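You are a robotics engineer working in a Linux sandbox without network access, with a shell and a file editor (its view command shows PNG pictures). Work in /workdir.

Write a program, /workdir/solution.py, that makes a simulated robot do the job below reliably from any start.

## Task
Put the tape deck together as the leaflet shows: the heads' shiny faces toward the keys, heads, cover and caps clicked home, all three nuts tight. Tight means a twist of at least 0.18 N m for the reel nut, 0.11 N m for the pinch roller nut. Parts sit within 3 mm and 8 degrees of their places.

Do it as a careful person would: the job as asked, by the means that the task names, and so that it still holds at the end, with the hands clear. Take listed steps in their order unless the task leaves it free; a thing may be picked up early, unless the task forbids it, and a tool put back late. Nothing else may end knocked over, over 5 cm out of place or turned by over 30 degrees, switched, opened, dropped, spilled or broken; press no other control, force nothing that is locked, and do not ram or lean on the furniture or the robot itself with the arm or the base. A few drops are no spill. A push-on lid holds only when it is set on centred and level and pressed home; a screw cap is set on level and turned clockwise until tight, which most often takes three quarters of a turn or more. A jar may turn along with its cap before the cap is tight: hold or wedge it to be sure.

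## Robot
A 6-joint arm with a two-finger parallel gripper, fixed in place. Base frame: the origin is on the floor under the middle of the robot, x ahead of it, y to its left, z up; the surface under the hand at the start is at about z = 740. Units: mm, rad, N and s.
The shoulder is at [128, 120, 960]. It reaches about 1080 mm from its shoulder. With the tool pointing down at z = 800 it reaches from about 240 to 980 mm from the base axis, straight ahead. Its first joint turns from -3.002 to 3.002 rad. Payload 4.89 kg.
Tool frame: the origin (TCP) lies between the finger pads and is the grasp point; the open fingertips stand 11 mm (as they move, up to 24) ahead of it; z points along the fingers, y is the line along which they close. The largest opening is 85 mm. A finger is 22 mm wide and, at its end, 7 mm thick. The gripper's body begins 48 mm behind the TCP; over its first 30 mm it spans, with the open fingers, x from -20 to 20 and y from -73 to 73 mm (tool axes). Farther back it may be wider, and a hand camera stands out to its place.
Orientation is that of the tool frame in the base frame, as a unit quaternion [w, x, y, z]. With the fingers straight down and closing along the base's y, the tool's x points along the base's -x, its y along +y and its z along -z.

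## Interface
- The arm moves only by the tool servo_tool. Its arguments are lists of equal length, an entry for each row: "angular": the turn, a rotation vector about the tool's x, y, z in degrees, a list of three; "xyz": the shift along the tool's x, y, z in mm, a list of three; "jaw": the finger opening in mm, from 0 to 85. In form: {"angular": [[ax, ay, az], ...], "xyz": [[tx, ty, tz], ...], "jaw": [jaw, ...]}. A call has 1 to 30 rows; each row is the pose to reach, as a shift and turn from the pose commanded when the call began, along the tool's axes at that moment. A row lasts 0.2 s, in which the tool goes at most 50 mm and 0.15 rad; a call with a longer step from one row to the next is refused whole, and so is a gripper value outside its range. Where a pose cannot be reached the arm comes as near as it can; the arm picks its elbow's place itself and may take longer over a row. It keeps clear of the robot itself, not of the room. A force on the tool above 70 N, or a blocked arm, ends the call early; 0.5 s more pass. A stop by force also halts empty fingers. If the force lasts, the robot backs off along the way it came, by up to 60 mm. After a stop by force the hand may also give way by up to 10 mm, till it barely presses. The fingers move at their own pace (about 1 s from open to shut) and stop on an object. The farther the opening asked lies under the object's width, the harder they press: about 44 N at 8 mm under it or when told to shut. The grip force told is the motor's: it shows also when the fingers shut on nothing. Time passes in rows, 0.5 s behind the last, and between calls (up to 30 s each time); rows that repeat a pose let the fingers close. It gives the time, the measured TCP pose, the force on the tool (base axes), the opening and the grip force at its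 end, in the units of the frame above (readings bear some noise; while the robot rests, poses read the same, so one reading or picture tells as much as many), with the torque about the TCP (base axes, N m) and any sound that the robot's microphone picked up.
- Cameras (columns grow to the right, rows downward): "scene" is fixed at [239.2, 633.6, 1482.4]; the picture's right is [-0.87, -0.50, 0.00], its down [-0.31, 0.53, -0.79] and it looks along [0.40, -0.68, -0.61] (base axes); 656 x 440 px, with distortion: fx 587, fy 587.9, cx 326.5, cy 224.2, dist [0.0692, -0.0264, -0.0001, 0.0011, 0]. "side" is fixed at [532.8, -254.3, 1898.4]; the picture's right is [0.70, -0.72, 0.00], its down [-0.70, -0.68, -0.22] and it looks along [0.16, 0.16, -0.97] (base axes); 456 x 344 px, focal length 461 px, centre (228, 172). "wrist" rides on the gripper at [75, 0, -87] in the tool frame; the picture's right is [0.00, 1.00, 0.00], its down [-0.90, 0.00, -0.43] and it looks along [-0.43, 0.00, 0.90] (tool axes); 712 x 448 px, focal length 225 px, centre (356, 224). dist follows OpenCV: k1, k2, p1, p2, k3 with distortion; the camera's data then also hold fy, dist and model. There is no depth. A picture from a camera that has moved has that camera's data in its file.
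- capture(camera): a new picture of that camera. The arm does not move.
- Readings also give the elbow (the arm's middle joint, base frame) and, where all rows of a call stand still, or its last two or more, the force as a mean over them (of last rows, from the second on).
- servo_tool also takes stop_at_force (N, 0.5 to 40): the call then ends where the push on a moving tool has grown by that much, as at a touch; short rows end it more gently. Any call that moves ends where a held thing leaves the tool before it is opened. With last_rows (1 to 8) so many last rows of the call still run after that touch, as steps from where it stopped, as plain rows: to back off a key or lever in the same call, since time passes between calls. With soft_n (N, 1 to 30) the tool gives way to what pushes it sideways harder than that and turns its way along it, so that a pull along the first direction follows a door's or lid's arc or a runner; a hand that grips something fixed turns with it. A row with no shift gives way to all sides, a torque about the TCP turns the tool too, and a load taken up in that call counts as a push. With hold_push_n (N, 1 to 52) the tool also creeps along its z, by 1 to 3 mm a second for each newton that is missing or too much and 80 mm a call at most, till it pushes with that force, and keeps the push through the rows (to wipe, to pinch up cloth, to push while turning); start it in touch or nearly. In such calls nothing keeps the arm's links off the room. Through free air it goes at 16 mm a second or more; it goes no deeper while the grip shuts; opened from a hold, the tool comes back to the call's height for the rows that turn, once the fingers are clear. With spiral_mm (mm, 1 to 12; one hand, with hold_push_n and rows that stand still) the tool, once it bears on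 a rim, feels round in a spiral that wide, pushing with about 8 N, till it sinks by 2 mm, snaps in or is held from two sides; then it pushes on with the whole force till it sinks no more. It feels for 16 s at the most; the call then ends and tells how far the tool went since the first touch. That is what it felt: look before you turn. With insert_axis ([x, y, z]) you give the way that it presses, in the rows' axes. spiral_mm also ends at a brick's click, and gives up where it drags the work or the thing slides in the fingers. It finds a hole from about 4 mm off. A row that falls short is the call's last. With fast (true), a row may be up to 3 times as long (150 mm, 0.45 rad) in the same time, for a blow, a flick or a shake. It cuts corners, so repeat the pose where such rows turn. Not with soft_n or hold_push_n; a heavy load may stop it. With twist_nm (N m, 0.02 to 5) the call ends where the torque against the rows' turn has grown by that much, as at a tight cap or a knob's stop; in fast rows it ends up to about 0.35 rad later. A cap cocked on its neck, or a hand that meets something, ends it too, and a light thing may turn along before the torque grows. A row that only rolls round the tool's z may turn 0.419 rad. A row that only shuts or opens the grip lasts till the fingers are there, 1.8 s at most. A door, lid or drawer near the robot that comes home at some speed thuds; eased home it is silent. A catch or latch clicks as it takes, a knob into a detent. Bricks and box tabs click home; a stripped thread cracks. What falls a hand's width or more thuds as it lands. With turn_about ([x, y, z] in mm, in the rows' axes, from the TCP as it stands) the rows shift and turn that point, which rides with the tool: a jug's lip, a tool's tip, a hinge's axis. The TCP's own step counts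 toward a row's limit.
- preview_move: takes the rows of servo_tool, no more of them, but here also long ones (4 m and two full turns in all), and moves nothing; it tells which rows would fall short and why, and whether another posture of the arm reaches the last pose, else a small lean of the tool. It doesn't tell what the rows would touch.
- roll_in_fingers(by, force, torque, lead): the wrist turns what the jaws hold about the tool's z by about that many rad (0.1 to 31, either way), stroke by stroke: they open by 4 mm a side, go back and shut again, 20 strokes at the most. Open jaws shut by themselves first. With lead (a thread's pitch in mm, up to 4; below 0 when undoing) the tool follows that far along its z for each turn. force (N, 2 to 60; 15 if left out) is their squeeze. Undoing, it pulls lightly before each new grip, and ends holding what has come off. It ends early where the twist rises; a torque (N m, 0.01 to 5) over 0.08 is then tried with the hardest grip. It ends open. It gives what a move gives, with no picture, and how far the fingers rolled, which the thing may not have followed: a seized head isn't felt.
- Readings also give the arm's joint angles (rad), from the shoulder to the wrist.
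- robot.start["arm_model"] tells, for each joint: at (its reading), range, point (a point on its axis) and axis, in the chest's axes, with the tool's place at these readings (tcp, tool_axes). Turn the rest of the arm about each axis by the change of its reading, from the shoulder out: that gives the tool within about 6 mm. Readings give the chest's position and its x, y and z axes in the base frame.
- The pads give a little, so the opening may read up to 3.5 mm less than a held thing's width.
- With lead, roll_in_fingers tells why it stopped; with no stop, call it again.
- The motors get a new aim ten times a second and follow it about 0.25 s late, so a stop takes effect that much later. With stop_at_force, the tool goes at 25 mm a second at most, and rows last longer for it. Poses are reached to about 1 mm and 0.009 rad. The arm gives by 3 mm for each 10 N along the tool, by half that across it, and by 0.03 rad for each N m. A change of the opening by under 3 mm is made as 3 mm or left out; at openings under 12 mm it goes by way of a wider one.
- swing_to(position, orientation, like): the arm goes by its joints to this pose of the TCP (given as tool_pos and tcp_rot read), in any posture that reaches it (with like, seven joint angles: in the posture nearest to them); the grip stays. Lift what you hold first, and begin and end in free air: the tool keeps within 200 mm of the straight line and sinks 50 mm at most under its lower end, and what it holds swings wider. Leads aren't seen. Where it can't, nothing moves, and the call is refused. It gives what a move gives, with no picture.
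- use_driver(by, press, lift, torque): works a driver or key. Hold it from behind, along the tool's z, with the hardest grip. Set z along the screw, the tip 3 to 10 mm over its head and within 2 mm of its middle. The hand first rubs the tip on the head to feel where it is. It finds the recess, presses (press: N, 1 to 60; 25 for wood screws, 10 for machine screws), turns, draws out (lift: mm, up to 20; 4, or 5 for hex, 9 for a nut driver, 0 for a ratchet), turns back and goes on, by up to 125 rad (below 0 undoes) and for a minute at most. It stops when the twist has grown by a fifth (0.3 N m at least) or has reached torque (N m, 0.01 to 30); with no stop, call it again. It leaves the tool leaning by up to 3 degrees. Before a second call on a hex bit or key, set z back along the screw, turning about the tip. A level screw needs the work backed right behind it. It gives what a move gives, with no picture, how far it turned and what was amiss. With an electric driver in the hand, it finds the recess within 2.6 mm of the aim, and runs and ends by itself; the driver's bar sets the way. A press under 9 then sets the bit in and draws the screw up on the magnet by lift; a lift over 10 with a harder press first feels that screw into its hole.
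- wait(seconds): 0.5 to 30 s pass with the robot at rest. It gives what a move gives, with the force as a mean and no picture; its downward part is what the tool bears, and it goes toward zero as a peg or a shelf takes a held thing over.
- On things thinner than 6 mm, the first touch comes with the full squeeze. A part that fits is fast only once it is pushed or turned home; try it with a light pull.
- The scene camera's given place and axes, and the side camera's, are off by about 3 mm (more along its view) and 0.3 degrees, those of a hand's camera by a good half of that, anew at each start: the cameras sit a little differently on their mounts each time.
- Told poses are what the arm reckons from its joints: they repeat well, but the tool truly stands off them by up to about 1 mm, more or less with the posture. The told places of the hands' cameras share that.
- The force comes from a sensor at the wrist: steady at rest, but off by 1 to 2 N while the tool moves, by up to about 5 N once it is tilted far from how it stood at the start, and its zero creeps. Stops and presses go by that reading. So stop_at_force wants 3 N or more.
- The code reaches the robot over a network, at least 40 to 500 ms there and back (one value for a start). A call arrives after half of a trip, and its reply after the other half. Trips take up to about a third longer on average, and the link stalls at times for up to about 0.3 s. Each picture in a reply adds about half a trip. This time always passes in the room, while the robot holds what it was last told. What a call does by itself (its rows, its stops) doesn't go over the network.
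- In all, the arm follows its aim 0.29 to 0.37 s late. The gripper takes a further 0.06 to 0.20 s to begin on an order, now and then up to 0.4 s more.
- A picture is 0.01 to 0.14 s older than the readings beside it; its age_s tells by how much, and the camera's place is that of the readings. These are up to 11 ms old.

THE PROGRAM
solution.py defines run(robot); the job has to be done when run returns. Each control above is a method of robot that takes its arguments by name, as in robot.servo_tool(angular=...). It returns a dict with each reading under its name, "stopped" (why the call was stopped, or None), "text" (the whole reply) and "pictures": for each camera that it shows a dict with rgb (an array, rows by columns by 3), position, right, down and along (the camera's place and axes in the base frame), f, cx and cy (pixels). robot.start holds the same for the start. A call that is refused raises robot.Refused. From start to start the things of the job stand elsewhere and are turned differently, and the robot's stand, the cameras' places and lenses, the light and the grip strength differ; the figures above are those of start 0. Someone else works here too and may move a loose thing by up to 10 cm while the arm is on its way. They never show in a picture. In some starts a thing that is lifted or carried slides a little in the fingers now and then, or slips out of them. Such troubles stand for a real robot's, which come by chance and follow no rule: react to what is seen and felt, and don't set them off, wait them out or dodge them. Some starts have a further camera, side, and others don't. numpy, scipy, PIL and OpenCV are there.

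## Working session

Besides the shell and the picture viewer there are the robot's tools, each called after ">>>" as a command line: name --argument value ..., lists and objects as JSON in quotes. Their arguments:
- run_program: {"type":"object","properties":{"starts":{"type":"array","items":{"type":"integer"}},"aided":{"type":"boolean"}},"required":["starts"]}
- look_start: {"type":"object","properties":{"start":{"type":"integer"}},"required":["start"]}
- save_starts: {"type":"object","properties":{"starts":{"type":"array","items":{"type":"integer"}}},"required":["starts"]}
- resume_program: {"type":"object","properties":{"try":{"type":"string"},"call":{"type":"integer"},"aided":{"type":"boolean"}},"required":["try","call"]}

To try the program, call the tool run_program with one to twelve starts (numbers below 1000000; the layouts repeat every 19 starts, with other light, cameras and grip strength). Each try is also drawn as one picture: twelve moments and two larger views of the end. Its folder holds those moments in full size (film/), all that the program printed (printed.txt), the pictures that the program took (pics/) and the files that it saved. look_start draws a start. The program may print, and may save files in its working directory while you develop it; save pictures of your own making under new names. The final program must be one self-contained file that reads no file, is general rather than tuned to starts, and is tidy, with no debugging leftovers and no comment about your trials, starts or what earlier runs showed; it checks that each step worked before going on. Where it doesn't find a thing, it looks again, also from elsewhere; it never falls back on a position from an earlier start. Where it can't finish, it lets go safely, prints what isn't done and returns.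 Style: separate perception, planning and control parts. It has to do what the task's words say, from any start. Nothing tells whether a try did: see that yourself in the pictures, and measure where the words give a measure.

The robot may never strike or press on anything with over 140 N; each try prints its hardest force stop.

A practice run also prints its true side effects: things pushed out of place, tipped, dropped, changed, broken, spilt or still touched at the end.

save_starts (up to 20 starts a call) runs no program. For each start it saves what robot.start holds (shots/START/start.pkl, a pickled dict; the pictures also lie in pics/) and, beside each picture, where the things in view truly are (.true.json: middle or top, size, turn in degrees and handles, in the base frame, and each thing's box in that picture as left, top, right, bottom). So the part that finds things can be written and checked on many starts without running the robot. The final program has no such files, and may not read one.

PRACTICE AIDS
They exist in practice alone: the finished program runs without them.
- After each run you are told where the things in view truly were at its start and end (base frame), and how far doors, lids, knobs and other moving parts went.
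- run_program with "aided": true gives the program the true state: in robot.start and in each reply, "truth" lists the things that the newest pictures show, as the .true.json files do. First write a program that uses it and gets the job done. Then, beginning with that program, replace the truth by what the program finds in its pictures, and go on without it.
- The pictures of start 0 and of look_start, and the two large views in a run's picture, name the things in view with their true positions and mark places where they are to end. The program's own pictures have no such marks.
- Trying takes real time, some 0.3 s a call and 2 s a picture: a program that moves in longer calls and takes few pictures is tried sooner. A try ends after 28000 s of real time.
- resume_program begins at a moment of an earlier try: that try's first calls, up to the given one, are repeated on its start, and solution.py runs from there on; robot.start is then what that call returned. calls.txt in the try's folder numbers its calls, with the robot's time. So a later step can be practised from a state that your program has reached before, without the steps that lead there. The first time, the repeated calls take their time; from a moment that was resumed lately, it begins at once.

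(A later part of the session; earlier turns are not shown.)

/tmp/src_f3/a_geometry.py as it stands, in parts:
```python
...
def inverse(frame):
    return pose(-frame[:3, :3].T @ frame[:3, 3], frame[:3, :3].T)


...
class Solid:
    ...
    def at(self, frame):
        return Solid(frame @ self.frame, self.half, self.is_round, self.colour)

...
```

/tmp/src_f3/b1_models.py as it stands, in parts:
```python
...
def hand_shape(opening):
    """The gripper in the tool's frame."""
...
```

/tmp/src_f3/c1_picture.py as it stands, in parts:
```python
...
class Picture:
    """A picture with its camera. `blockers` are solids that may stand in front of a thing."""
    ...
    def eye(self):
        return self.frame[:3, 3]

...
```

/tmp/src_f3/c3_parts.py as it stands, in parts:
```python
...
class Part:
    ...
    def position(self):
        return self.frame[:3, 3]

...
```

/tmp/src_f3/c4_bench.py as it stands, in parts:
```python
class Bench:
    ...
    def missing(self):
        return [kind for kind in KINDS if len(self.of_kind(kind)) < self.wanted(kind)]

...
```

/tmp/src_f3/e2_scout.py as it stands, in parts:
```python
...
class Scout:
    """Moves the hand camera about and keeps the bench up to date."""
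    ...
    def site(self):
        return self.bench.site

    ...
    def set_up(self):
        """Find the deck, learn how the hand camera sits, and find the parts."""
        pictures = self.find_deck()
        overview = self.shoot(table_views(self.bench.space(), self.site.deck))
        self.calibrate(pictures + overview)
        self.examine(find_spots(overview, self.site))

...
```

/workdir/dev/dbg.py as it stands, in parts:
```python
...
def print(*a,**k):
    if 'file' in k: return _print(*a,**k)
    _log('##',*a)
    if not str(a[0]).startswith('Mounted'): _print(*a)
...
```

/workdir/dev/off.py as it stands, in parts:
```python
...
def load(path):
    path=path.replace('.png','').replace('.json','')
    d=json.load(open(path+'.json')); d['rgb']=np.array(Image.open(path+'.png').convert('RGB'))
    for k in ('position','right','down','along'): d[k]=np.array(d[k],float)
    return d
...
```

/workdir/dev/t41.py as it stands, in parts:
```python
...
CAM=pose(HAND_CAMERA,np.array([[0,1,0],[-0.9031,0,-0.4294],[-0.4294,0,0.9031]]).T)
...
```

>>> run_program --starts '[1006,1007,1008,1009,1010,1011,1012,1013,1014,1015,1016,1017]'

```text
start 1006: the program ran to its end; ended at 1716 s after 585 calls; force stops 0; side effects: none; picture: runs/027_start1006/film.png
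truly, at the start (base frame, mm): reel platter middle [817.0, 252.0, 754.0], turned -90.0 degrees; supply reel middle [913.0, 352.0, 755.0], turned -90.0 degrees; guide roller middle [766.0, 478.0, 747.0], turned -23.0 degrees; reel platter middle [817.0, -192.0, 754.0], turned -90.0 degrees; take-up reel middle [913.0, -292.0, 755.0], turned -90.0 degrees; guide roller middle [588.0, -203.0, 747.0], turned 158.0 degrees; capstan sleeve middle [546.0, 175.0, 750.0], turned 142.0 degrees; pinch roller middle [745.0, -225.0, 755.0], turned -90.0 degrees; reel nut middle [803.0, 375.0, 757.0], turned -90.0 degrees; roller cap middle [580.0, 223.0, 746.0], turned 3.0 degrees; reel nut middle [667.0, -397.0, 748.0], turned 92.0 degrees; roller cap middle [719.0, -394.0, 746.0], turned -169.0 degrees; erase head middle [655.0, 375.0, 757.0], turned 29.0 degrees; record head middle [718.0, 375.0, 757.0], turned 130.0 degrees; playback head middle [731.0, 218.0, 757.0], turned 40.0 degrees; head cover middle [685.0, -260.0, 767.0], turned -90.0 degrees
truly, at the end (base frame, mm): reel platter middle [837.0, 102.0, 815.0], turned 105.0 degrees; supply reel middle [837.0, 102.0, 826.0], turned 91.0 degrees; guide roller middle [735.0, 156.0, 817.0], turned 163.0 degrees; reel platter middle [836.0, -42.0, 815.0], turned 66.0 degrees; take-up reel middle [836.0, -42.0, 826.0], turned 90.0 degrees; guide roller middle [735.0, -95.0, 817.0], turned -103.0 degrees; capstan sleeve middle [739.0, -35.0, 820.0], turned -156.0 degrees; pinch roller middle [713.0, -43.0, 816.0], turned -88.0 degrees; reel nut middle [837.0, 102.0, 840.0], turned 159.0 degrees; roller cap middle [735.0, 157.0, 831.0], turned 127.0 degrees; reel nut middle [837.0, -42.0, 840.0], turned -93.0 degrees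; roller cap middle [735.0, -95.0, 831.0], turned -19.0 degrees; erase head middle [732.0, 78.0, 822.0], turned -90.0 degrees; record head middle [732.0, 50.0, 823.0], turned -90.0 degrees; playback head middle [732.0, 22.0, 822.0], turned -90.0 degrees; head cover middle [732.0, 51.0, 826.0], turned -90.0 degrees
Mounted: erase head
Mounted: record head
Mounted: playback head
Mounted: head cover
Mounted: capstan sleeve
Mounted: pinch roller
Mounted: pinch roller nut
Mounted: left guide roller
Mounted: right guide roller
Mounted: left roller cap
Mounted: right roller cap
Mounted: left reel platter
Mounted: right reel platter
Mounted: supply reel
Mounted: take-up reel
Mounted: left reel nut
Mounted: right reel nut
The tape deck is together.

start 1007: the program ran to its end; ended at 1939 s after 701 calls; force stops 0; side effects: none; picture: runs/027_start1007/film.png
truly, at the start (base frame, mm): reel platter middle [817.0, 152.0, 754.0], turned -90.0 degrees; supply reel middle [913.0, 252.0, 755.0], turned -90.0 degrees; guide roller middle [565.0, -15.0, 747.0], turned -17.0 degrees; reel platter middle [535.0, -144.0, 745.0], turned 99.0 degrees; take-up reel middle [913.0, -392.0, 755.0], turned -90.0 degrees; guide roller middle [646.0, -452.0, 756.0], turned -127.0 degrees; capstan sleeve middle [650.0, 256.0, 759.0], turned -61.0 degrees; pinch roller middle [598.0, -109.0, 746.0], turned 12.0 degrees; reel nut middle [803.0, 275.0, 757.0], turned -90.0 degrees; reel nut middle [594.0, -369.0, 748.0], turned -121.0 degrees; roller cap middle [551.0, -231.0, 746.0], turned 138.0 degrees; erase head middle [631.0, 107.0, 751.0], turned 180.0 degrees; record head middle [596.0, 175.0, 748.0], turned -101.0 degrees; playback head middle [585.0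, 137.0, 748.0], turned 56.0 degrees; head cover middle [685.0, -360.0, 767.0], turned -90.0 degrees; pinch roller nut middle [740.0, -268.0, 755.0], turned -90.0 degrees
truly, at the end (base frame, mm): reel platter middle [837.0, -142.0, 815.0], turned 146.0 degrees; supply reel middle [838.0, 2.0, 826.0], turned -90.0 degrees; guide roller middle [735.0, 56.0, 817.0], turned -121.0 degrees; reel platter middle [838.0, 2.0, 815.0], turned -61.0 degrees; take-up reel middle [837.0, -142.0, 826.0], turned -90.0 degrees; guide roller middle [735.0, -196.0, 817.0], turned 95.0 degrees; capstan sleeve middle [739.0, -136.0, 820.0], turned -1.0 degrees; pinch roller middle [714.0, -144.0, 816.0], turned -115.0 degrees; reel nut middle [837.0, 2.0, 840.0], turned 135.0 degrees; roller cap middle [735.0, 56.0, 831.0], turned 69.0 degrees; reel nut middle [837.0, -142.0, 840.0], turned 128.0 degrees; roller cap middle [735.0, -196.0, 831.0], turned 93.0 degrees; erase head middle [732.0, -22.0, 822.0], turned -90.0 degrees; record head middle [732.0, -50.0, 822.0], turned -90.0 degrees; playback head middle [732.0, -77.0, 822.0], turned -90.0 degrees; head cover middle [732.0, -50.0, 826.0], turned -90.0 degrees
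Mounted: erase head
Again: the record head is not on its seat
Mounted: record head
Mounted: playback head
Mounted: head cover
Mounted: capstan sleeve
Mounted: pinch roller
Mounted: pinch roller nut
Mounted: left guide roller
Mounted: right guide roller
Mounted: left roller cap
Mounted: right roller cap
Mounted: left reel platter
Mounted: right reel platter
Mounted: supply reel
Mounted: take-up reel
Mounted: left reel nut
Mounted: right reel nut
The tape deck is together.

start 1008: the program ran to its end; ended at 1711 s after 601 calls; force stops 0; side effects: none; picture: runs/027_start1008/film.png
truly, at the start (base frame, mm): reel platter middle [817.0, 202.0, 754.0], turned -90.0 degrees; supply reel middle [913.0, 302.0, 755.0], turned -90.0 degrees; guide roller middle [638.0, 417.0, 747.0], turned -21.0 degrees; reel platter middle [817.0, -242.0, 754.0], turned -90.0 degrees; take-up reel middle [913.0, -342.0, 755.0], turned -90.0 degrees; guide roller middle [601.0, -249.0, 747.0], turned 52.0 degrees; capstan sleeve middle [604.0, 292.0, 750.0], turned -11.0 degrees; pinch roller middle [528.0, -210.0, 746.0], turned 158.0 degrees; reel nut middle [950.0, 203.0, 757.0], turned -11.0 degrees; roller cap middle [573.0, 118.0, 746.0], turned 108.0 degrees; reel nut middle [633.0, -331.0, 752.0], turned 91.0 degrees; roller cap middle [625.0, -159.0, 746.0], turned 114.0 degrees; erase head middle [654.0, 304.0, 757.0], turned 62.0 degrees; record head middle [649.0, 160.0, 757.0], turned 82.0 degrees; playback head middle [599.0, 159.0, 748.0], turned -160.0 degrees; head cover middle [644.0, -421.0, 757.0], turned 161.0 degrees
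truly, at the end (base frame, mm): reel platter middle [837.0, 52.0, 815.0], turned 140.0 degrees; supply reel middle [837.0, 52.0, 826.0], turned 90.0 degrees; guide roller middle [735.0, 106.0, 817.0], turned -145.0 degrees; reel platter middle [837.0, -92.0, 815.0], turned 90.0 degrees; take-up reel middle [838.0, -92.0, 826.0], turned -89.0 degrees; guide roller middle [735.0, -146.0, 817.0], turned -159.0 degrees; capstan sleeve middle [739.0, -86.0, 820.0], turned 48.0 degrees; pinch roller middle [713.0, -94.0, 816.0], turned -165.0 degrees; reel nut middle [837.0, 52.0, 840.0], turned 94.0 degrees; roller cap middle [735.0, 106.0, 831.0], turned 2.0 degrees; reel nut middle [837.0, -92.0, 840.0], turned 169.0 degrees; roller cap middle [735.0, -146.0, 831.0], turned 12.0 degrees; erase head middle [732.0, 28.0, 822.0], turned -90.0 degrees; record head middle [732.0, 0.0, 822.0], turned -90.0 degrees; playback head middle [732.0, -28.0, 822.0], turned -90.0 degrees; head cover middle [732.0, 0.0, 826.0], turned -90.0 degrees
Mounted: erase head
Mounted: record head
Mounted: playback head
Mounted: head cover
Mounted: capstan sleeve
Mounted: pinch roller
Mounted: pinch roller nut
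Mounted: left guide roller
Mounted: right guide roller
Mounted: left roller cap
Mounted: right roller cap
Mounted: left reel platter
Mounted: right reel platter
Mounted: supply reel
Mounted: take-up reel
Mounted: left reel nut
Mounted: right reel nut
The tape deck is together.

start 1009: the program ran to its end; ended at 1276 s after 505 calls; force stops 0; side effects: none; picture: runs/027_start1009/film.png
truly, at the start (base frame, mm): reel platter middle [767.0, 302.0, 754.0], turned -90.0 degrees; supply reel middle [863.0, 402.0, 755.0], turned -90.0 degrees; guide roller middle [687.0, 533.0, 747.0], turned -27.0 degrees; reel platter middle [767.0, -142.0, 754.0], turned -90.0 degrees; take-up reel middle [863.0, -242.0, 755.0], turned -90.0 degrees; guide roller middle [642.0, -329.0, 752.0], turned -32.0 degrees; capstan sleeve middle [669.0, 357.0, 759.0], turned 88.0 degrees; pinch roller middle [603.0, -243.0, 755.0], turned 36.0 degrees; reel nut middle [753.0, 425.0, 757.0], turned -90.0 degrees; roller cap middle [612.0, 299.0, 755.0], turned -73.0 degrees; reel nut middle [753.0, -265.0, 757.0], turned -90.0 degrees; roller cap middle [597.0, -293.0, 755.0], turned 107.0 degrees; erase head middle [663.0, 288.0, 757.0], turned 91.0 degrees; record head middle [543.0, 366.0, 748.0], turned -82.0 degrees; playback head middle [598.0, 384.0, 757.0], turned 70.0 degrees; head cover middle [547.0, -149.0, 761.0], turned -2.0 degrees
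truly, at the end (base frame, mm): reel platter middle [767.0, 302.0, 754.0], turned -90.0 degrees; supply reel middle [863.0, 402.0, 755.0], turned -90.0 degrees; guide roller middle [685.0, 205.0, 817.0], turned 153.0 degrees; reel platter middle [767.0, -142.0, 754.0], turned -90.0 degrees; take-up reel middle [863.0, -242.0, 755.0], turned -90.0 degrees; guide roller middle [685.0, -46.0, 817.0], turned -97.0 degrees; capstan sleeve middle [689.0, 14.0, 820.0], turned 154.0 degrees; pinch roller middle [663.0, 6.0, 816.0], turned 125.0 degrees; reel nut middle [753.0, 425.0, 757.0], turned -90.0 degrees; roller cap middle [685.0, 206.0, 831.0], turned -152.0 degrees; reel nut middle [753.0, -265.0, 757.0], turned -90.0 degrees; roller cap middle [597.0, -293.0, 755.0], turned 107.0 degrees; erase head middle [682.0, 127.0, 822.0], turned -90.0 degrees; record head middle [682.0, 100.0, 823.0], turned -90.0 degrees; playback head middle [682.0, 72.0, 823.0], turned -90.0 degrees; head cover middle [682.0, 100.0, 826.0], turned 90.0 degrees
Mounted: erase head
Mounted: record head
Mounted: playback head
Mounted: head cover
Mounted: capstan sleeve
Mounted: pinch roller
Mounted: pinch roller nut
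Mounted: left guide roller
Mounted: right guide roller
Mounted: left roller cap
Stopped: the roller cap cannot be taken where it lies
Not done: right roller cap, left reel platter, right reel platter, supply reel, take-up reel, left reel nut, right reel nut

start 1010: the program ran to its end; ended at 1802 s after 625 calls; force stops 0; side effects: none; picture: runs/027_start1010/film.png
truly, at the start (base frame, mm): reel platter middle [435.0, 650.0, 754.0], turned -45.0 degrees; supply reel middle [432.0, 789.0, 755.0], turned -45.0 degrees; guide roller middle [176.0, 714.0, 747.0], turned -126.0 degrees; reel platter middle [749.0, 336.0, 754.0], turned -45.0 degrees; take-up reel middle [887.0, 333.0, 755.0], turned -45.0 degrees; guide roller middle [813.0, 110.0, 747.0], turned -170.0 degrees; capstan sleeve middle [362.0, 532.0, 759.0], turned -72.0 degrees; pinch roller middle [504.0, 106.0, 746.0], turned -168.0 degrees; reel nut middle [338.0, 727.0, 757.0], turned -45.0 degrees; roller cap middle [308.0, 627.0, 755.0], turned 48.0 degrees; reel nut middle [826.0, 239.0, 757.0], turned -45.0 degrees; roller cap middle [543.0, 244.0, 746.0], turned -147.0 degrees; erase head middle [267.0, 553.0, 750.0], turned -143.0 degrees; record head middle [219.0, 593.0, 748.0], turned 119.0 degrees; playback head middle [344.0, 443.0, 748.0], turned 64.0 degrees; head cover middle [703.0, 195.0, 767.0], turned -45.0 degrees
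truly, at the end (base frame, mm): reel platter middle [555.0, 557.0, 815.0], turned -87.0 degrees; supply reel middle [556.0, 558.0, 826.0], turned 135.0 degrees; guide roller middle [445.0, 524.0, 817.0], turned 86.0 degrees; reel platter middle [657.0, 456.0, 815.0], turned 122.0 degrees; take-up reel middle [657.0, 456.0, 826.0], turned -45.0 degrees; guide roller middle [624.0, 346.0, 817.0], turned 159.0 degrees; capstan sleeve middle [584.0, 391.0, 820.0], turned -98.0 degrees; pinch roller middle [570.0, 367.0, 816.0], turned -153.0 degrees; reel nut middle [555.0, 558.0, 840.0], turned -107.0 degrees; roller cap middle [445.0, 524.0, 831.0], turned 2.0 degrees; reel nut middle [657.0, 456.0, 840.0], turned -99.0 degrees; roller cap middle [623.0, 346.0, 831.0], turned 124.0 degrees; erase head middle [498.0, 466.0, 822.0], turned -45.0 degrees; record head middle [518.0, 447.0, 822.0], turned -45.0 degrees; playback head middle [538.0, 427.0, 823.0], turned -45.0 degrees; head cover middle [518.0, 447.0, 826.0], turned -45.0 degrees
Mounted: erase head
Mounted: record head
Mounted: playback head
Mounted: head cover
Mounted: capstan sleeve
Mounted: pinch roller
Mounted: pinch roller nut
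Mounted: left guide roller
Mounted: right guide roller
Mounted: left roller cap
Mounted: right roller cap
Mounted: left reel platter
Mounted: right reel platter
Mounted: supply reel
Mounted: take-up reel
Mounted: left reel nut
Mounted: right reel nut
The tape deck is together.

start 1011: the program ran to its end; ended at 1857 s after 665 calls; force stops 0; side effects: none; picture: runs/027_start1011/film.png
truly, at the start (base frame, mm): reel platter middle [817.0, 202.0, 754.0], turned -90.0 degrees; supply reel middle [913.0, 302.0, 755.0], turned -90.0 degrees; guide roller middle [654.0, 387.0, 752.0], turned 171.0 degrees; reel platter middle [594.0, -131.0, 745.0], turned -28.0 degrees; take-up reel middle [913.0, -342.0, 755.0], turned -90.0 degrees; guide roller middle [677.0, -446.0, 747.0], turned -109.0 degrees; capstan sleeve middle [636.0, 139.0, 750.0], turned -117.0 degrees; pinch roller middle [745.0, -275.0, 755.0], turned -90.0 degrees; reel nut middle [803.0, 325.0, 757.0], turned -90.0 degrees; roller cap middle [543.0, 210.0, 746.0], turned 90.0 degrees; reel nut middle [707.0, -400.0, 757.0], turned 87.0 degrees; roller cap middle [784.0, -206.0, 755.0], turned 87.0 degrees; erase head middle [598.0, 190.0, 748.0], turned -40.0 degrees; record head middle [597.0, 123.0, 748.0], turned 49.0 degrees; playback head middle [674.0, 160.0, 757.0], turned 151.0 degrees; head cover middle [655.0, -328.0, 761.0], turned -25.0 degrees
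truly, at the end (base frame, mm): reel platter middle [837.0, 52.0, 815.0], turned 135.0 degrees; supply reel middle [837.0, 52.0, 826.0], turned 90.0 degrees; guide roller middle [735.0, 106.0, 817.0], turned -26.0 degrees; reel platter middle [836.0, -92.0, 815.0], turned -163.0 degrees; take-up reel middle [836.0, -92.0, 826.0], turned -90.0 degrees; guide roller middle [734.0, -146.0, 817.0], turned 54.0 degrees; capstan sleeve middle [738.0, -86.0, 820.0], turned 134.0 degrees; pinch roller middle [713.0, -94.0, 816.0], turned 166.0 degrees; reel nut middle [837.0, 52.0, 840.0], turned 161.0 degrees; roller cap middle [735.0, 106.0, 831.0], turned -31.0 degrees; reel nut middle [837.0, -92.0, 840.0], turned 171.0 degrees; roller cap middle [735.0, -146.0, 831.0], turned -97.0 degrees; erase head middle [732.0, 28.0, 823.0], turned -90.0 degrees; record head middle [732.0, 0.0, 822.0], turned -90.0 degrees; playback head middle [732.0, -28.0, 823.0], turned -90.0 degrees; head cover middle [732.0, 0.0, 826.0], turned 90.0 degrees
Mounted: erase head
Mounted: record head
Mounted: playback head
Mounted: head cover
Mounted: capstan sleeve
Mounted: pinch roller
Mounted: pinch roller nut
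Mounted: left guide roller
Mounted: right guide roller
Mounted: left roller cap
Mounted: right roller cap
Mounted: left reel platter
Mounted: right reel platter
Mounted: supply reel
Mounted: take-up reel
Mounted: left reel nut
Mounted: right reel nut
The tape deck is together.

start 1012: the program ran to its end; ended at 1966 s after 664 calls; force stops 0; side effects: none; picture: runs/027_start1012/film.png
truly, at the start (base frame, mm): reel platter middle [767.0, 202.0, 754.0], turned -90.0 degrees; supply reel middle [863.0, 302.0, 755.0], turned -90.0 degrees; guide roller middle [666.0, 376.0, 756.0], turned -113.0 degrees; reel platter middle [458.0, -104.0, 745.0], turned -50.0 degrees; take-up reel middle [863.0, -342.0, 755.0], turned -90.0 degrees; guide roller middle [635.0, -444.0, 747.0], turned 106.0 degrees; capstan sleeve middle [615.0, 220.0, 759.0], turned 77.0 degrees; pinch roller middle [640.0, -211.0, 755.0], turned -55.0 degrees; reel nut middle [753.0, 325.0, 757.0], turned -90.0 degrees; roller cap middle [557.0, 184.0, 746.0], turned 135.0 degrees; reel nut middle [583.0, -376.0, 752.0], turned -138.0 degrees; roller cap middle [562.0, -243.0, 746.0], turned -126.0 degrees; erase head middle [579.0, 287.0, 748.0], turned -80.0 degrees; record head middle [655.0, 173.0, 757.0], turned 4.0 degrees; playback head middle [604.0, 322.0, 757.0], turned -179.0 degrees; head cover middle [635.0, -310.0, 767.0], turned -90.0 degrees
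truly, at the end (base frame, mm): reel platter middle [788.0, 53.0, 815.0], turned 91.0 degrees; supply reel middle [788.0, 53.0, 826.0], turned -90.0 degrees; guide roller middle [685.0, 107.0, 817.0], turned 126.0 degrees; reel platter middle [787.0, -92.0, 815.0], turned -153.0 degrees; take-up reel middle [788.0, -91.0, 826.0], turned 90.0 degrees; guide roller middle [686.0, -145.0, 817.0], turned -74.0 degrees; capstan sleeve middle [689.0, -85.0, 820.0], turned 136.0 degrees; pinch roller middle [664.0, -93.0, 816.0], turned -116.0 degrees; reel nut middle [788.0, 53.0, 840.0], turned 152.0 degrees; roller cap middle [686.0, 107.0, 831.0], turned -63.0 degrees; reel nut middle [787.0, -91.0, 840.0], turned 96.0 degrees; roller cap middle [685.0, -145.0, 831.0], turned 130.0 degrees; erase head middle [683.0, 29.0, 822.0], turned -90.0 degrees; playback head middle [682.0, -27.0, 822.0], turned -90.0 degrees; head cover middle [683.0, 1.0, 826.0], turned -90.0 degrees; pinch roller nut middle [663.0, -93.0, 830.0], turned -180.0 degrees
Mounted: erase head
Mounted: record head
Mounted: playback head
Mounted: head cover
Mounted: capstan sleeve
Mounted: pinch roller
Mounted: pinch roller nut
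Mounted: left guide roller
Mounted: right guide roller
Mounted: left roller cap
Mounted: right roller cap
Mounted: left reel platter
Mounted: right reel platter
Mounted: supply reel
Mounted: take-up reel
Mounted: left reel nut
Mounted: right reel nut
The tape deck is together.

start 1013: the program ran to its end; ended at 1961 s after 742 calls; force stops 0; side effects: none; picture: runs/027_start1013/film.png
truly, at the start (base frame, mm): reel platter middle [817.0, 252.0, 754.0], turned -90.0 degrees; supply reel middle [913.0, 352.0, 755.0], turned -90.0 degrees; guide roller middle [648.0, 403.0, 756.0], turned 8.0 degrees; reel platter middle [817.0, -192.0, 754.0], turned -90.0 degrees; take-up reel middle [913.0, -292.0, 755.0], turned -90.0 degrees; guide roller middle [633.0, -216.0, 751.0], turned 82.0 degrees; capstan sleeve middle [654.0, 229.0, 759.0], turned -151.0 degrees; pinch roller middle [745.0, -225.0, 755.0], turned -90.0 degrees; reel nut middle [803.0, 375.0, 757.0], turned -90.0 degrees; roller cap middle [530.0, 270.0, 746.0], turned 74.0 degrees; reel nut middle [756.0, -159.0, 757.0], turned 90.0 degrees; roller cap middle [655.0, -378.0, 750.0], turned -150.0 degrees; erase head middle [707.0, 290.0, 757.0], turned 20.0 degrees; record head middle [599.0, 250.0, 748.0], turned -180.0 degrees; playback head middle [712.0, 350.0, 757.0], turned -20.0 degrees; head cover middle [589.0, -56.0, 757.0], turned 76.0 degrees
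truly, at the end (base frame, mm): reel platter middle [838.0, -42.0, 815.0], turned -70.0 degrees; supply reel middle [837.0, 102.0, 826.0], turned 90.0 degrees; guide roller middle [735.0, -95.0, 817.0], turned 123.0 degrees; reel platter middle [837.0, 103.0, 815.0], turned 145.0 degrees; take-up reel middle [837.0, -42.0, 826.0], turned 93.0 degrees; guide roller middle [735.0, 157.0, 817.0], turned -89.0 degrees; capstan sleeve middle [739.0, -36.0, 820.0], turned 26.0 degrees; pinch roller middle [713.0, -43.0, 816.0], turned -73.0 degrees; reel nut middle [837.0, -42.0, 840.0], turned 121.0 degrees; roller cap middle [735.0, 156.0, 831.0], turned -136.0 degrees; reel nut middle [837.0, 102.0, 840.0], turned -110.0 degrees; roller cap middle [735.0, -96.0, 831.0], turned 18.0 degrees; erase head middle [732.0, 79.0, 822.0], turned -90.0 degrees; record head middle [732.0, 51.0, 822.0], turned -90.0 degrees; playback head middle [732.0, 22.0, 822.0], turned -90.0 degrees; head cover middle [732.0, 50.0, 826.0], turned -90.0 degrees
Again: the erase head left the fingers
Mounted: erase head
Mounted: record head
Mounted: playback head
Mounted: head cover
Mounted: capstan sleeve
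Mounted: pinch roller
Mounted: pinch roller nut
Again: the guide roller left the fingers
Mounted: left guide roller
Mounted: right guide roller
Mounted: left roller cap
Mounted: right roller cap
Mounted: left reel platter
Mounted: right reel platter
Mounted: supply reel
Mounted: take-up reel
Mounted: left reel nut
Mounted: right reel nut
The tape deck is together.

start 1014: the program ran to its end; ended at 1829 s after 671 calls; force stops 0; side effects: none; picture: runs/027_start1014/film.png
truly, at the start (base frame, mm): reel platter middle [400.0, 756.0, 754.0], turned -45.0 degrees; supply reel middle [397.0, 894.0, 755.0], turned -45.0 degrees; guide roller middle [125.0, 559.0, 747.0], turned 139.0 degrees; reel platter middle [713.0, 442.0, 754.0], turned -45.0 degrees; take-up reel middle [852.0, 439.0, 755.0], turned -45.0 degrees; guide roller middle [764.0, 290.0, 756.0], turned -45.0 degrees; capstan sleeve middle [241.0, 701.0, 759.0], turned 72.0 degrees; pinch roller middle [489.0, 303.0, 746.0], turned 174.0 degrees; reel nut middle [303.0, 833.0, 757.0], turned -45.0 degrees; roller cap middle [283.0, 547.0, 746.0], turned 128.0 degrees; reel nut middle [758.0, 205.0, 748.0], turned 23.0 degrees; roller cap middle [725.0, 329.0, 755.0], turned -45.0 degrees; erase head middle [337.0, 639.0, 757.0], turned -175.0 degrees; record head middle [281.0, 653.0, 757.0], turned -138.0 degrees; playback head middle [301.0, 616.0, 757.0], turned -126.0 degrees; head cover middle [604.0, 250.0, 756.0], turned -53.0 degrees
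truly, at the end (base frame, mm): reel platter middle [521.0, 664.0, 815.0], turned -87.0 degrees; supply reel middle [521.0, 664.0, 826.0], turned 135.0 degrees; guide roller middle [410.0, 630.0, 817.0], turned 51.0 degrees; reel platter middle [622.0, 563.0, 815.0], turned 146.0 degrees; take-up reel middle [623.0, 562.0, 826.0], turned -46.0 degrees; guide roller middle [589.0, 452.0, 817.0], turned 177.0 degrees; capstan sleeve middle [549.0, 497.0, 820.0], turned 127.0 degrees; pinch roller middle [536.0, 473.0, 816.0], turned 43.0 degrees; reel nut middle [520.0, 664.0, 840.0], turned -113.0 degrees; roller cap middle [410.0, 630.0, 831.0], turned 55.0 degrees; reel nut middle [622.0, 562.0, 840.0], turned -163.0 degrees; roller cap middle [588.0, 452.0, 831.0], turned -138.0 degrees; erase head middle [463.0, 573.0, 822.0], turned -45.0 degrees; record head middle [483.0, 553.0, 823.0], turned -45.0 degrees; playback head middle [503.0, 533.0, 823.0], turned -45.0 degrees; head cover middle [483.0, 553.0, 826.0], turned 135.0 degrees
Again: the erase head left the fingers
Mounted: erase head
Mounted: record head
Mounted: playback head
Mounted: head cover
Mounted: capstan sleeve
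Mounted: pinch roller
Mounted: pinch roller nut
Mounted: left guide roller
Mounted: right guide roller
Mounted: left roller cap
Mounted: right roller cap
Mounted: left reel platter
Mounted: right reel platter
Mounted: supply reel
Mounted: take-up reel
Mounted: left reel nut
Mounted: right reel nut
The tape deck is together.

start 1015: the program ran to its end; ended at 1710 s after 644 calls; force stops 0; side effects: none; picture: runs/027_start1015/film.png
truly, at the start (base frame, mm): reel platter middle [717.0, 252.0, 754.0], turned -90.0 degrees; supply reel middle [813.0, 352.0, 755.0], turned -90.0 degrees; guide roller middle [550.0, 452.0, 747.0], turned 118.0 degrees; reel platter middle [717.0, -192.0, 754.0], turned -90.0 degrees; take-up reel middle [813.0, -292.0, 755.0], turned -90.0 degrees; guide roller middle [548.0, -222.0, 756.0], turned 126.0 degrees; capstan sleeve middle [507.0, 232.0, 750.0], turned -158.0 degrees; pinch roller middle [551.0, -314.0, 755.0], turned -64.0 degrees; reel nut middle [703.0, 375.0, 757.0], turned -90.0 degrees; roller cap middle [572.0, 223.0, 755.0], turned 23.0 degrees; reel nut middle [612.0, -395.0, 748.0], turned 10.0 degrees; roller cap middle [612.0, -340.0, 755.0], turned 75.0 degrees; erase head middle [531.0, 288.0, 749.0], turned 158.0 degrees; record head middle [491.0, 167.0, 748.0], turned 45.0 degrees; playback head middle [516.0, 383.0, 748.0], turned 104.0 degrees; head cover middle [487.0, -26.0, 755.0], turned 38.0 degrees
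truly, at the end (base frame, mm): reel platter middle [737.0, 101.0, 815.0], turned 134.0 degrees; supply reel middle [737.0, 102.0, 826.0], turned 90.0 degrees; guide roller middle [635.0, 155.0, 817.0], turned -98.0 degrees; reel platter middle [737.0, -43.0, 815.0], turned 43.0 degrees; take-up reel middle [737.0, -43.0, 826.0], turned -90.0 degrees; guide roller middle [635.0, -97.0, 817.0], turned 0.0 degrees; capstan sleeve middle [639.0, -37.0, 820.0], turned -97.0 degrees; pinch roller middle [613.0, -44.0, 816.0], turned -71.0 degrees; reel nut middle [737.0, 102.0, 840.0], turned 164.0 degrees; roller cap middle [635.0, 156.0, 831.0], turned -161.0 degrees; reel nut middle [737.0, -42.0, 840.0], turned 156.0 degrees; roller cap middle [635.0, -96.0, 831.0], turned -136.0 degrees; erase head middle [632.0, 78.0, 822.0], turned -90.0 degrees; record head middle [632.0, 50.0, 822.0], turned -90.0 degrees; head cover middle [632.0, 50.0, 826.0], turned 90.0 degrees; pinch roller nut middle [613.0, -44.0, 830.0], turned -133.0 degrees
Mounted: erase head
Mounted: playback head
Mounted: record head
Mounted: head cover
Mounted: capstan sleeve
Mounted: pinch roller
Mounted: pinch roller nut
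Mounted: left guide roller
Mounted: right guide roller
Mounted: left roller cap
Mounted: right roller cap
Mounted: left reel platter
Mounted: right reel platter
Mounted: supply reel
Mounted: take-up reel
Mounted: left reel nut
Mounted: right reel nut
The tape deck is together.

start 1016: the program ran to its end; ended at 1782 s after 645 calls; force stops 0; side effects: none; picture: runs/027_start1016/film.png
truly, at the start (base frame, mm): reel platter middle [717.0, 252.0, 754.0], turned -90.0 degrees; supply reel middle [813.0, 352.0, 755.0], turned -90.0 degrees; guide roller middle [429.0, 386.0, 747.0], turned 106.0 degrees; reel platter middle [717.0, -192.0, 754.0], turned -90.0 degrees; take-up reel middle [813.0, -292.0, 755.0], turned -90.0 degrees; guide roller middle [419.0, -194.0, 747.0], turned -162.0 degrees; capstan sleeve middle [477.0, 184.0, 750.0], turned 158.0 degrees; pinch roller middle [466.0, -79.0, 746.0], turned -6.0 degrees; reel nut middle [703.0, 375.0, 757.0], turned -90.0 degrees; roller cap middle [613.0, 264.0, 755.0], turned 156.0 degrees; reel nut middle [559.0, -378.0, 753.0], turned -152.0 degrees; roller cap middle [537.0, -270.0, 750.0], turned -114.0 degrees; erase head middle [520.0, 239.0, 748.0], turned 102.0 degrees; record head middle [508.0, 304.0, 748.0], turned 44.0 degrees; playback head middle [612.0, 217.0, 757.0], turned -100.0 degrees; head cover middle [481.0, -145.0, 756.0], turned -153.0 degrees
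truly, at the end (base frame, mm): reel platter middle [737.0, 103.0, 815.0], turned 129.0 degrees; supply reel middle [737.0, 103.0, 826.0], turned -90.0 degrees; guide roller middle [635.0, 156.0, 817.0], turned -133.0 degrees; reel platter middle [737.0, -42.0, 815.0], turned 129.0 degrees; take-up reel middle [737.0, -42.0, 826.0], turned -90.0 degrees; guide roller middle [635.0, -95.0, 817.0], turned 34.0 degrees; capstan sleeve middle [639.0, -36.0, 820.0], turned -143.0 degrees; pinch roller middle [612.0, -44.0, 816.0], turned -94.0 degrees; reel nut middle [737.0, 102.0, 840.0], turned 166.0 degrees; roller cap middle [635.0, 156.0, 831.0], turned 64.0 degrees; reel nut middle [737.0, -42.0, 840.0], turned -164.0 degrees; roller cap middle [635.0, -96.0, 831.0], turned 0.0 degrees; erase head middle [632.0, 78.0, 822.0], turned -90.0 degrees; record head middle [632.0, 50.0, 822.0], turned -90.0 degrees; playback head middle [632.0, 22.0, 823.0], turned -90.0 degrees; head cover middle [632.0, 50.0, 826.0], turned 90.0 degrees
Mounted: erase head
Mounted: record head
Mounted: playback head
Mounted: head cover
Mounted: capstan sleeve
Mounted: pinch roller
Mounted: pinch roller nut
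Mounted: left guide roller
Mounted: right guide roller
Mounted: left roller cap
Mounted: right roller cap
Mounted: left reel platter
Mounted: right reel platter
Mounted: supply reel
Mounted: take-up reel
Mounted: left reel nut
Mounted: right reel nut
The tape deck is together.

start 1017: the program ran to its end; ended at 1915 s after 695 calls; force stops 0; side effects: none; picture: runs/027_start1017/film.png
truly, at the start (base frame, mm): reel platter middle [667.0, 202.0, 754.0], turned -90.0 degrees; supply reel middle [763.0, 302.0, 755.0], turned -90.0 degrees; guide roller middle [574.0, 426.0, 747.0], turned 121.0 degrees; reel platter middle [667.0, -242.0, 754.0], turned -90.0 degrees; take-up reel middle [763.0, -342.0, 755.0], turned -90.0 degrees; guide roller middle [439.0, -304.0, 747.0], turned 152.0 degrees; capstan sleeve middle [443.0, 148.0, 750.0], turned 54.0 degrees; pinch roller middle [519.0, -413.0, 755.0], turned -85.0 degrees; reel nut middle [653.0, 325.0, 757.0], turned -90.0 degrees; roller cap middle [595.0, 290.0, 755.0], turned -90.0 degrees; reel nut middle [653.0, -365.0, 757.0], turned -90.0 degrees; roller cap middle [425.0, -139.0, 746.0], turned -27.0 degrees; erase head middle [555.0, 162.0, 757.0], turned -30.0 degrees; record head middle [448.0, 198.0, 748.0], turned -102.0 degrees; playback head middle [478.0, 294.0, 748.0], turned 26.0 degrees; head cover middle [474.0, -57.0, 757.0], turned 87.0 degrees
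truly, at the end (base frame, mm): reel platter middle [687.0, 52.0, 815.0], turned 113.0 degrees; supply reel middle [688.0, 52.0, 826.0], turned -91.0 degrees; guide roller middle [585.0, 106.0, 817.0], turned -121.0 degrees; reel platter middle [687.0, -91.0, 815.0], turned 91.0 degrees; take-up reel middle [686.0, -92.0, 826.0], turned -90.0 degrees; guide roller middle [585.0, -146.0, 817.0], turned 63.0 degrees; capstan sleeve middle [589.0, -85.0, 820.0], turned 114.0 degrees; pinch roller middle [563.0, -93.0, 816.0], turned -168.0 degrees; reel nut middle [687.0, 52.0, 840.0], turned 161.0 degrees; roller cap middle [585.0, 106.0, 831.0], turned -177.0 degrees; reel nut middle [687.0, -92.0, 840.0], turned -99.0 degrees; roller cap middle [585.0, -146.0, 831.0], turned -134.0 degrees; erase head middle [582.0, 29.0, 823.0], turned -90.0 degrees; record head middle [582.0, 1.0, 822.0], turned -90.0 degrees; playback head middle [582.0, -27.0, 823.0], turned -90.0 degrees; head cover middle [582.0, 0.0, 826.0], turned -90.0 degrees
Mounted: erase head
Mounted: record head
Mounted: playback head
Again: the head cover has moved
Mounted: head cover
Mounted: capstan sleeve
Mounted: pinch roller
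Mounted: pinch roller nut
Mounted: left guide roller
Mounted: right guide roller
Mounted: left roller cap
Mounted: right roller cap
Mounted: left reel platter
Mounted: right reel platter
Mounted: supply reel
Mounted: take-up reel
Mounted: left reel nut
Again: the reel nut left the fingers
Mounted: right reel nut
The tape deck is together.
```

```bash
cd /workdir; md5sum solution.py /tmp/final_v3.py; awk '{if($4>m)m=$4} END{print "peak used MB",m}' /tmp/mem.txt; tail -25 runs/027_start1009/calls.txt | awk '{printf "%s %s %s | ", $1,$2,$4} END{print ""}'; ls runs/027_start1009/pics | grep png | tr '\n' ' '
```

```text
4f5726fe43d77f88e4e250b81e42ce31  solution.py
4f5726fe43d77f88e4e250b81e42ce31  /tmp/final_v3.py
peak used MB 3680
481 1225.5 servo_tool | 482 1226.9 servo_tool | 483 1229.1 servo_tool | 484 1231.2 servo_tool | 485 1231.3 capture | 486 1233.7 servo_tool | 487 1233.8 capture | 488 1235.2 servo_tool | 489 1235.4 capture | 490 1238.6 servo_tool | 491 1240.1 servo_tool | 492 1240.2 capture | 493 1242.7 servo_tool | 494 1244.2 servo_tool | 495 1245.6 servo_tool | 496 1252.5 servo_tool | 497 1255.9 servo_tool | 498 1256.0 capture | 499 1257.3 servo_tool | 500 1259.4 servo_tool | 501 1265.3 servo_tool | 502 1267.2 servo_tool | 503 1268.6 servo_tool | 504 1268.7 capture | 505 1275.8 servo_tool | 
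000_scene.png 000_side.png 000_wrist.png 003_wrist.png 005_wrist.png 008_wrist.png 010_wrist.png 014_wrist.png 016_wrist.png 019_wrist.png 021_wrist.png 023_wrist.png 026_wrist.png 028_wrist.png 030_wrist.png 033_wrist.png 035_wrist.png 038_wrist.png 040_wrist.png 043_wrist.png 045_wrist.png 047_wrist.png 050_wrist.png 052_wrist.png 054_wrist.png 057_wrist.png 059_wrist.png 061_wrist.png 064_wrist.png 066_wrist.png 068_wrist.png 071_wrist.png 073_wrist.png 075_wrist.png 078_wrist.png 080_wrist.png 082_wrist.png 085_wrist.png 087_wrist.png 089_wrist.png 091_wrist.png 093_wrist.png 096_wrist.png 098_wrist.png 101_wrist.png 103_wrist.png 106_wrist.png 108_wrist.png 110_wrist.png 113_wrist.png 115_wrist.png 117_wrist.png 120_wrist.png 122_wrist.png 124_wrist.png 128_wrist.png 130_wrist.png 132_wrist.png 134_wrist.png 136_wrist.png 139_wrist.png 141_wrist.png 143_wrist.png 145_wrist.png 148_wrist.png 150_wrist.png 152_wrist.png 154_wrist.png 156_wrist.png 158_wrist.png 161_wrist.png 163_wrist.png 165_wrist.png 167_wrist.png 169_wrist.png 172_wrist.png 174_wrist.png 176_wrist.png 178_wrist.png 180_wrist.png 183_wrist.png 185_wrist.png 187_wrist.png 189_wrist.png 191_wrist.png 194_wrist.png 196_wrist.png 198_wrist.png 202_wrist.png 207_wrist.png 215_wrist.png 217_wrist.png 219_wrist.png 222_wrist.png 229_wrist.png 238_wrist.png 242_wrist.png 247_wrist.png 254_wrist.png 258_wrist.png 263_wrist.png 271_wrist.png 273_wrist.png 275_wrist.png 278_wrist.png 283_wrist.png 292_wrist.png 295_wrist.png 300_wrist.png 308_wrist.png 310_wrist.png 312_wrist.png 316_wrist.png 321_wrist.png 330_wrist.png 339_wrist.png 343_wrist.png 348_wrist.png 354_wrist.png 359_wrist.png 364_wrist.png 371_wrist.png 373_wrist.png 375_wrist.png 379_wrist.png 384_wrist.png 390_wrist.png 392_wrist.png 398_wrist.png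 469_wrist.png 472_wrist.png 478_wrist.png 483_wrist.png 488_wrist.png 494_wrist.png 501_wrist.png 503_wrist.png 505_wrist.png 509_wrist.png 515_wrist.png 520_wrist.png 522_wrist.png 527_wrist.png 534_wrist.png 536_wrist.png 538_wrist.png 541_wrist.png 548_wrist.png 554_wrist.png 
```

View /workdir/runs/027_start1009/film.png

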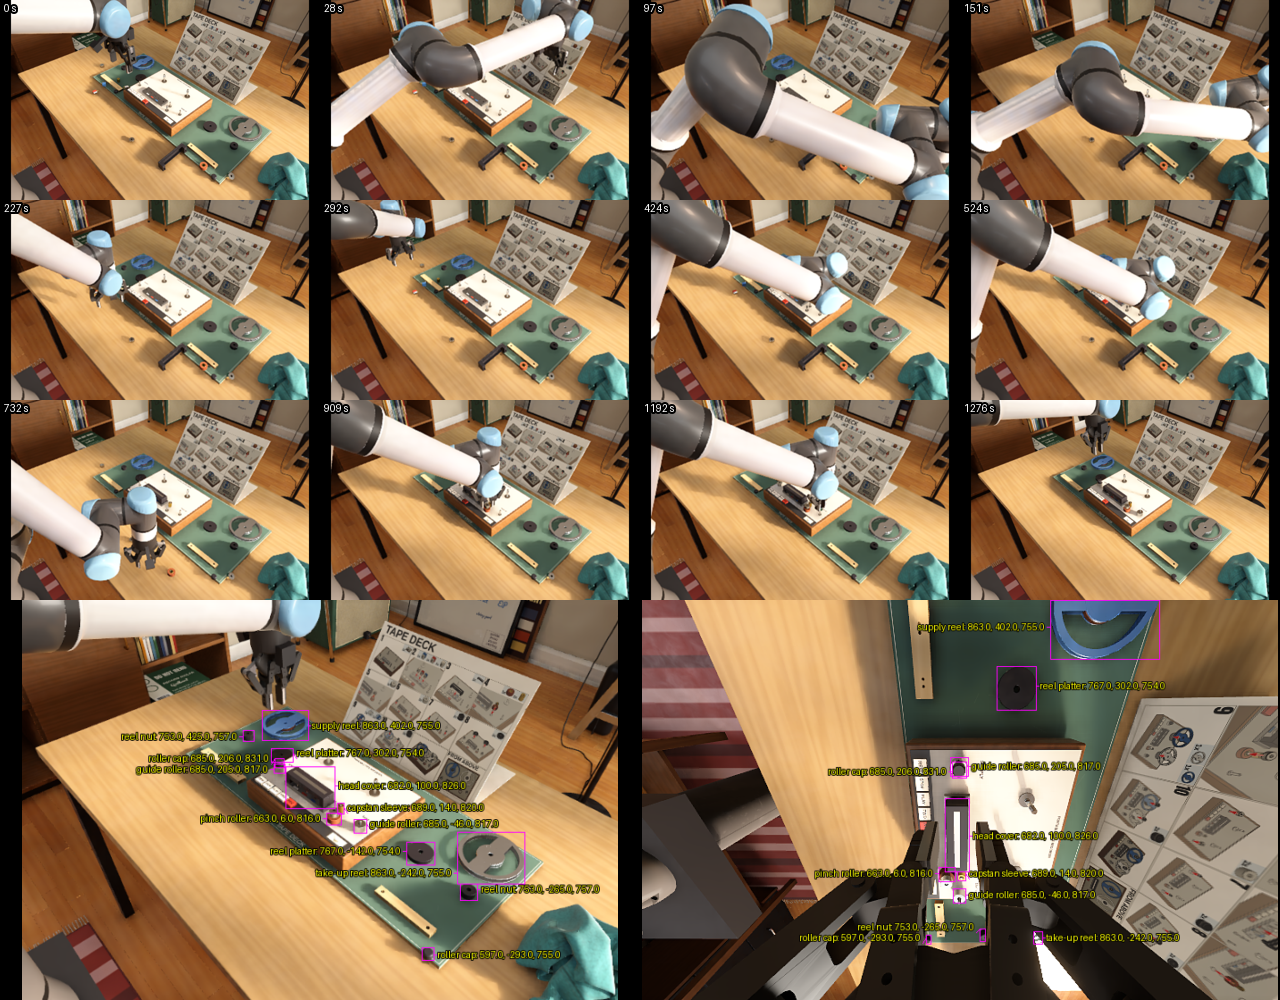

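```bash
cd /workdir; cat > dev/t49.py <<'E'
exec(open('/workdir/dev/t41.py').read().split("if __name__")[0])
d=glob.glob('/workdir/runs/'+sys.argv[1])[0]; fs=sorted(glob.glob(d+'/pics/*wrist.png'))[1:]
def toolof(f): return Picture(load(f)).told@inverse(CAM)
class FakeArm(Arm):
    def __init__(s):
        s.mount=np.eye(4); s.n=0; s.gap=85; s.tool=toolof(d+'/pics/000_wrist.png')
        class R: start={'pictures':{'scene':load(d+'/pics/000_scene.png')}}
        s.robot=R
    def travel(s,space,tool,opening): s.tool=tool; return True
    def look(s):
        t=toolof(fs[s.n]); e=np.linalg.norm(t[:3,3]-s.tool[:3,3])
        if e>6: print('   replay off',s.n,round(e))
        s.tool=t; s.n+=1
        return Picture(load(fs[s.n-1]),s.mount,[x.at(t) for x in hand_shape(85).solids])
sc=Scout(FakeArm())
_r=recognise
def recognise(pics,site,spot,kinds):
    ps=_r(pics,site,spot,kinds); print(sc.arm.n,spot.middle.round(),round(spot.radius),[(p.kind.name,p.position.round().tolist(),round(p.score),round(float(p.frame[2,2]),1)) for p in ps],flush=True); return ps
sc.set_up(); b=sc.bench
print('clutter',[(c.middle.round().tolist(),round(c.radius)) for c in b.clutter],'missing',[k.name for k in b.missing()],sc.arm.n)
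pickle.dump((b.site.deck,b.site.white,sc.arm.mount,[(q.kind.name,q.frame,q.score,q.edges,q.colour,q.leans) for q in b.loose],[],[c.cells for c in b.clutter]),open('/tmp/state_'+sys.argv[1]+'.pkl','wb'))
E
timeout 560 python3 dev/t49.py 027_start1009 2>&1 | cut -c1-260
```

```text
19 [ 595. -290.  752.] 15 []
22 [ 603. -247.  753.] 24 [('pinch roller', [604.0, -244.0, 756.0], 158, 1.0), ('roller cap', [598.0, -293.0, 756.0], 100, 1.0)]
25 [ 647. -330.  746.] 13 [('guide roller', [643.0, -329.0, 753.0], 124, 0.9)]
28 [ 631. -147.  755.] 10 []
31 [ 767. -140.  755.] 31 [('reel platter', [768.0, -143.0, 754.0], 367, 1.0)]
34 [ 756. -265.  755.] 16 [('reel nut', [754.0, -266.0, 758.0], 162, 1.0)]
37 [ 862. -262.  755.] 10 []
40 [ 860. -243.  755.] 66 []
43 [ 700. -547.  746.] 19 []
46 [ 550. -141.  747.] 61 [('head cover', [548.0, -145.0, 762.0], 473, 0.0), ('roller cap', [631.0, -141.0, 758.0], 8, 0.0)]
   replay off 46 60
   replay off 47 53
   replay off 48 64
49 [603. -27. 755.] 18 []
52 [491.  29. 746.] 15 [('pinch roller nut', [492.0, 24.0, 747.0], 66, 1.0)]
55 [615. 298. 755.] 11 [('roller cap', [613.0, 298.0, 756.0], 102, 1.0)]
   replay off 55 34
   replay off 56 30
   replay off 57 35
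58 [670. 356. 755.] 12 [('capstan sleeve', [670.0, 356.0, 759.0], 73, 1.0)]
61 [664. 287. 755.] 17 [('erase head', [667.0, 286.0, 757.0], 138, -0.0)]
64 [768. 302. 755.] 28 [('reel platter', [768.0, 301.0, 754.0], 348, 1.0)]
67 [870. 402. 755.] 73 [('supply reel', [864.0, 401.0, 755.0], 1410, 1.0)]
70 [754. 427. 755.] 19 [('reel nut', [754.0, 424.0, 758.0], 139, 1.0)]
   replay off 70 106
   replay off 71 78
   replay off 72 23
73 [673. 478. 752.] 15 []
   replay off 73 69
   replay off 74 140
   replay off 75 267
76 [688. 537. 746.] 13 [('guide roller', [688.0, 533.0, 747.0], 64, 1.0)]
   replay off 76 47
   replay off 77 49
   replay off 78 45
79 [540. 369. 746.] 14 [('record head', [540.0, 366.0, 748.0], 149, 0.0)]
   replay off 79 45
   replay off 80 49
   replay off 81 47
82 [601. 381. 754.] 14 [('playback head', [602.0, 382.0, 758.0], 162, -0.0)]
   replay off 82 37
   replay off 83 31
   replay off 84 28
85 [627. 478. 750.] 27 []
clutter [([595.0, -290.0, 752.0], 15), ([627.0, 478.0, 750.0], 27), ([603.0, -27.0, 755.0], 18), ([631.0, -147.0, 755.0], 10), ([741.0, -485.0, 746.0], 115), ([700.0, -547.0, 746.0], 19), ([860.0, -243.0, 755.0], 66)] missing ['take-up reel'] 85
```

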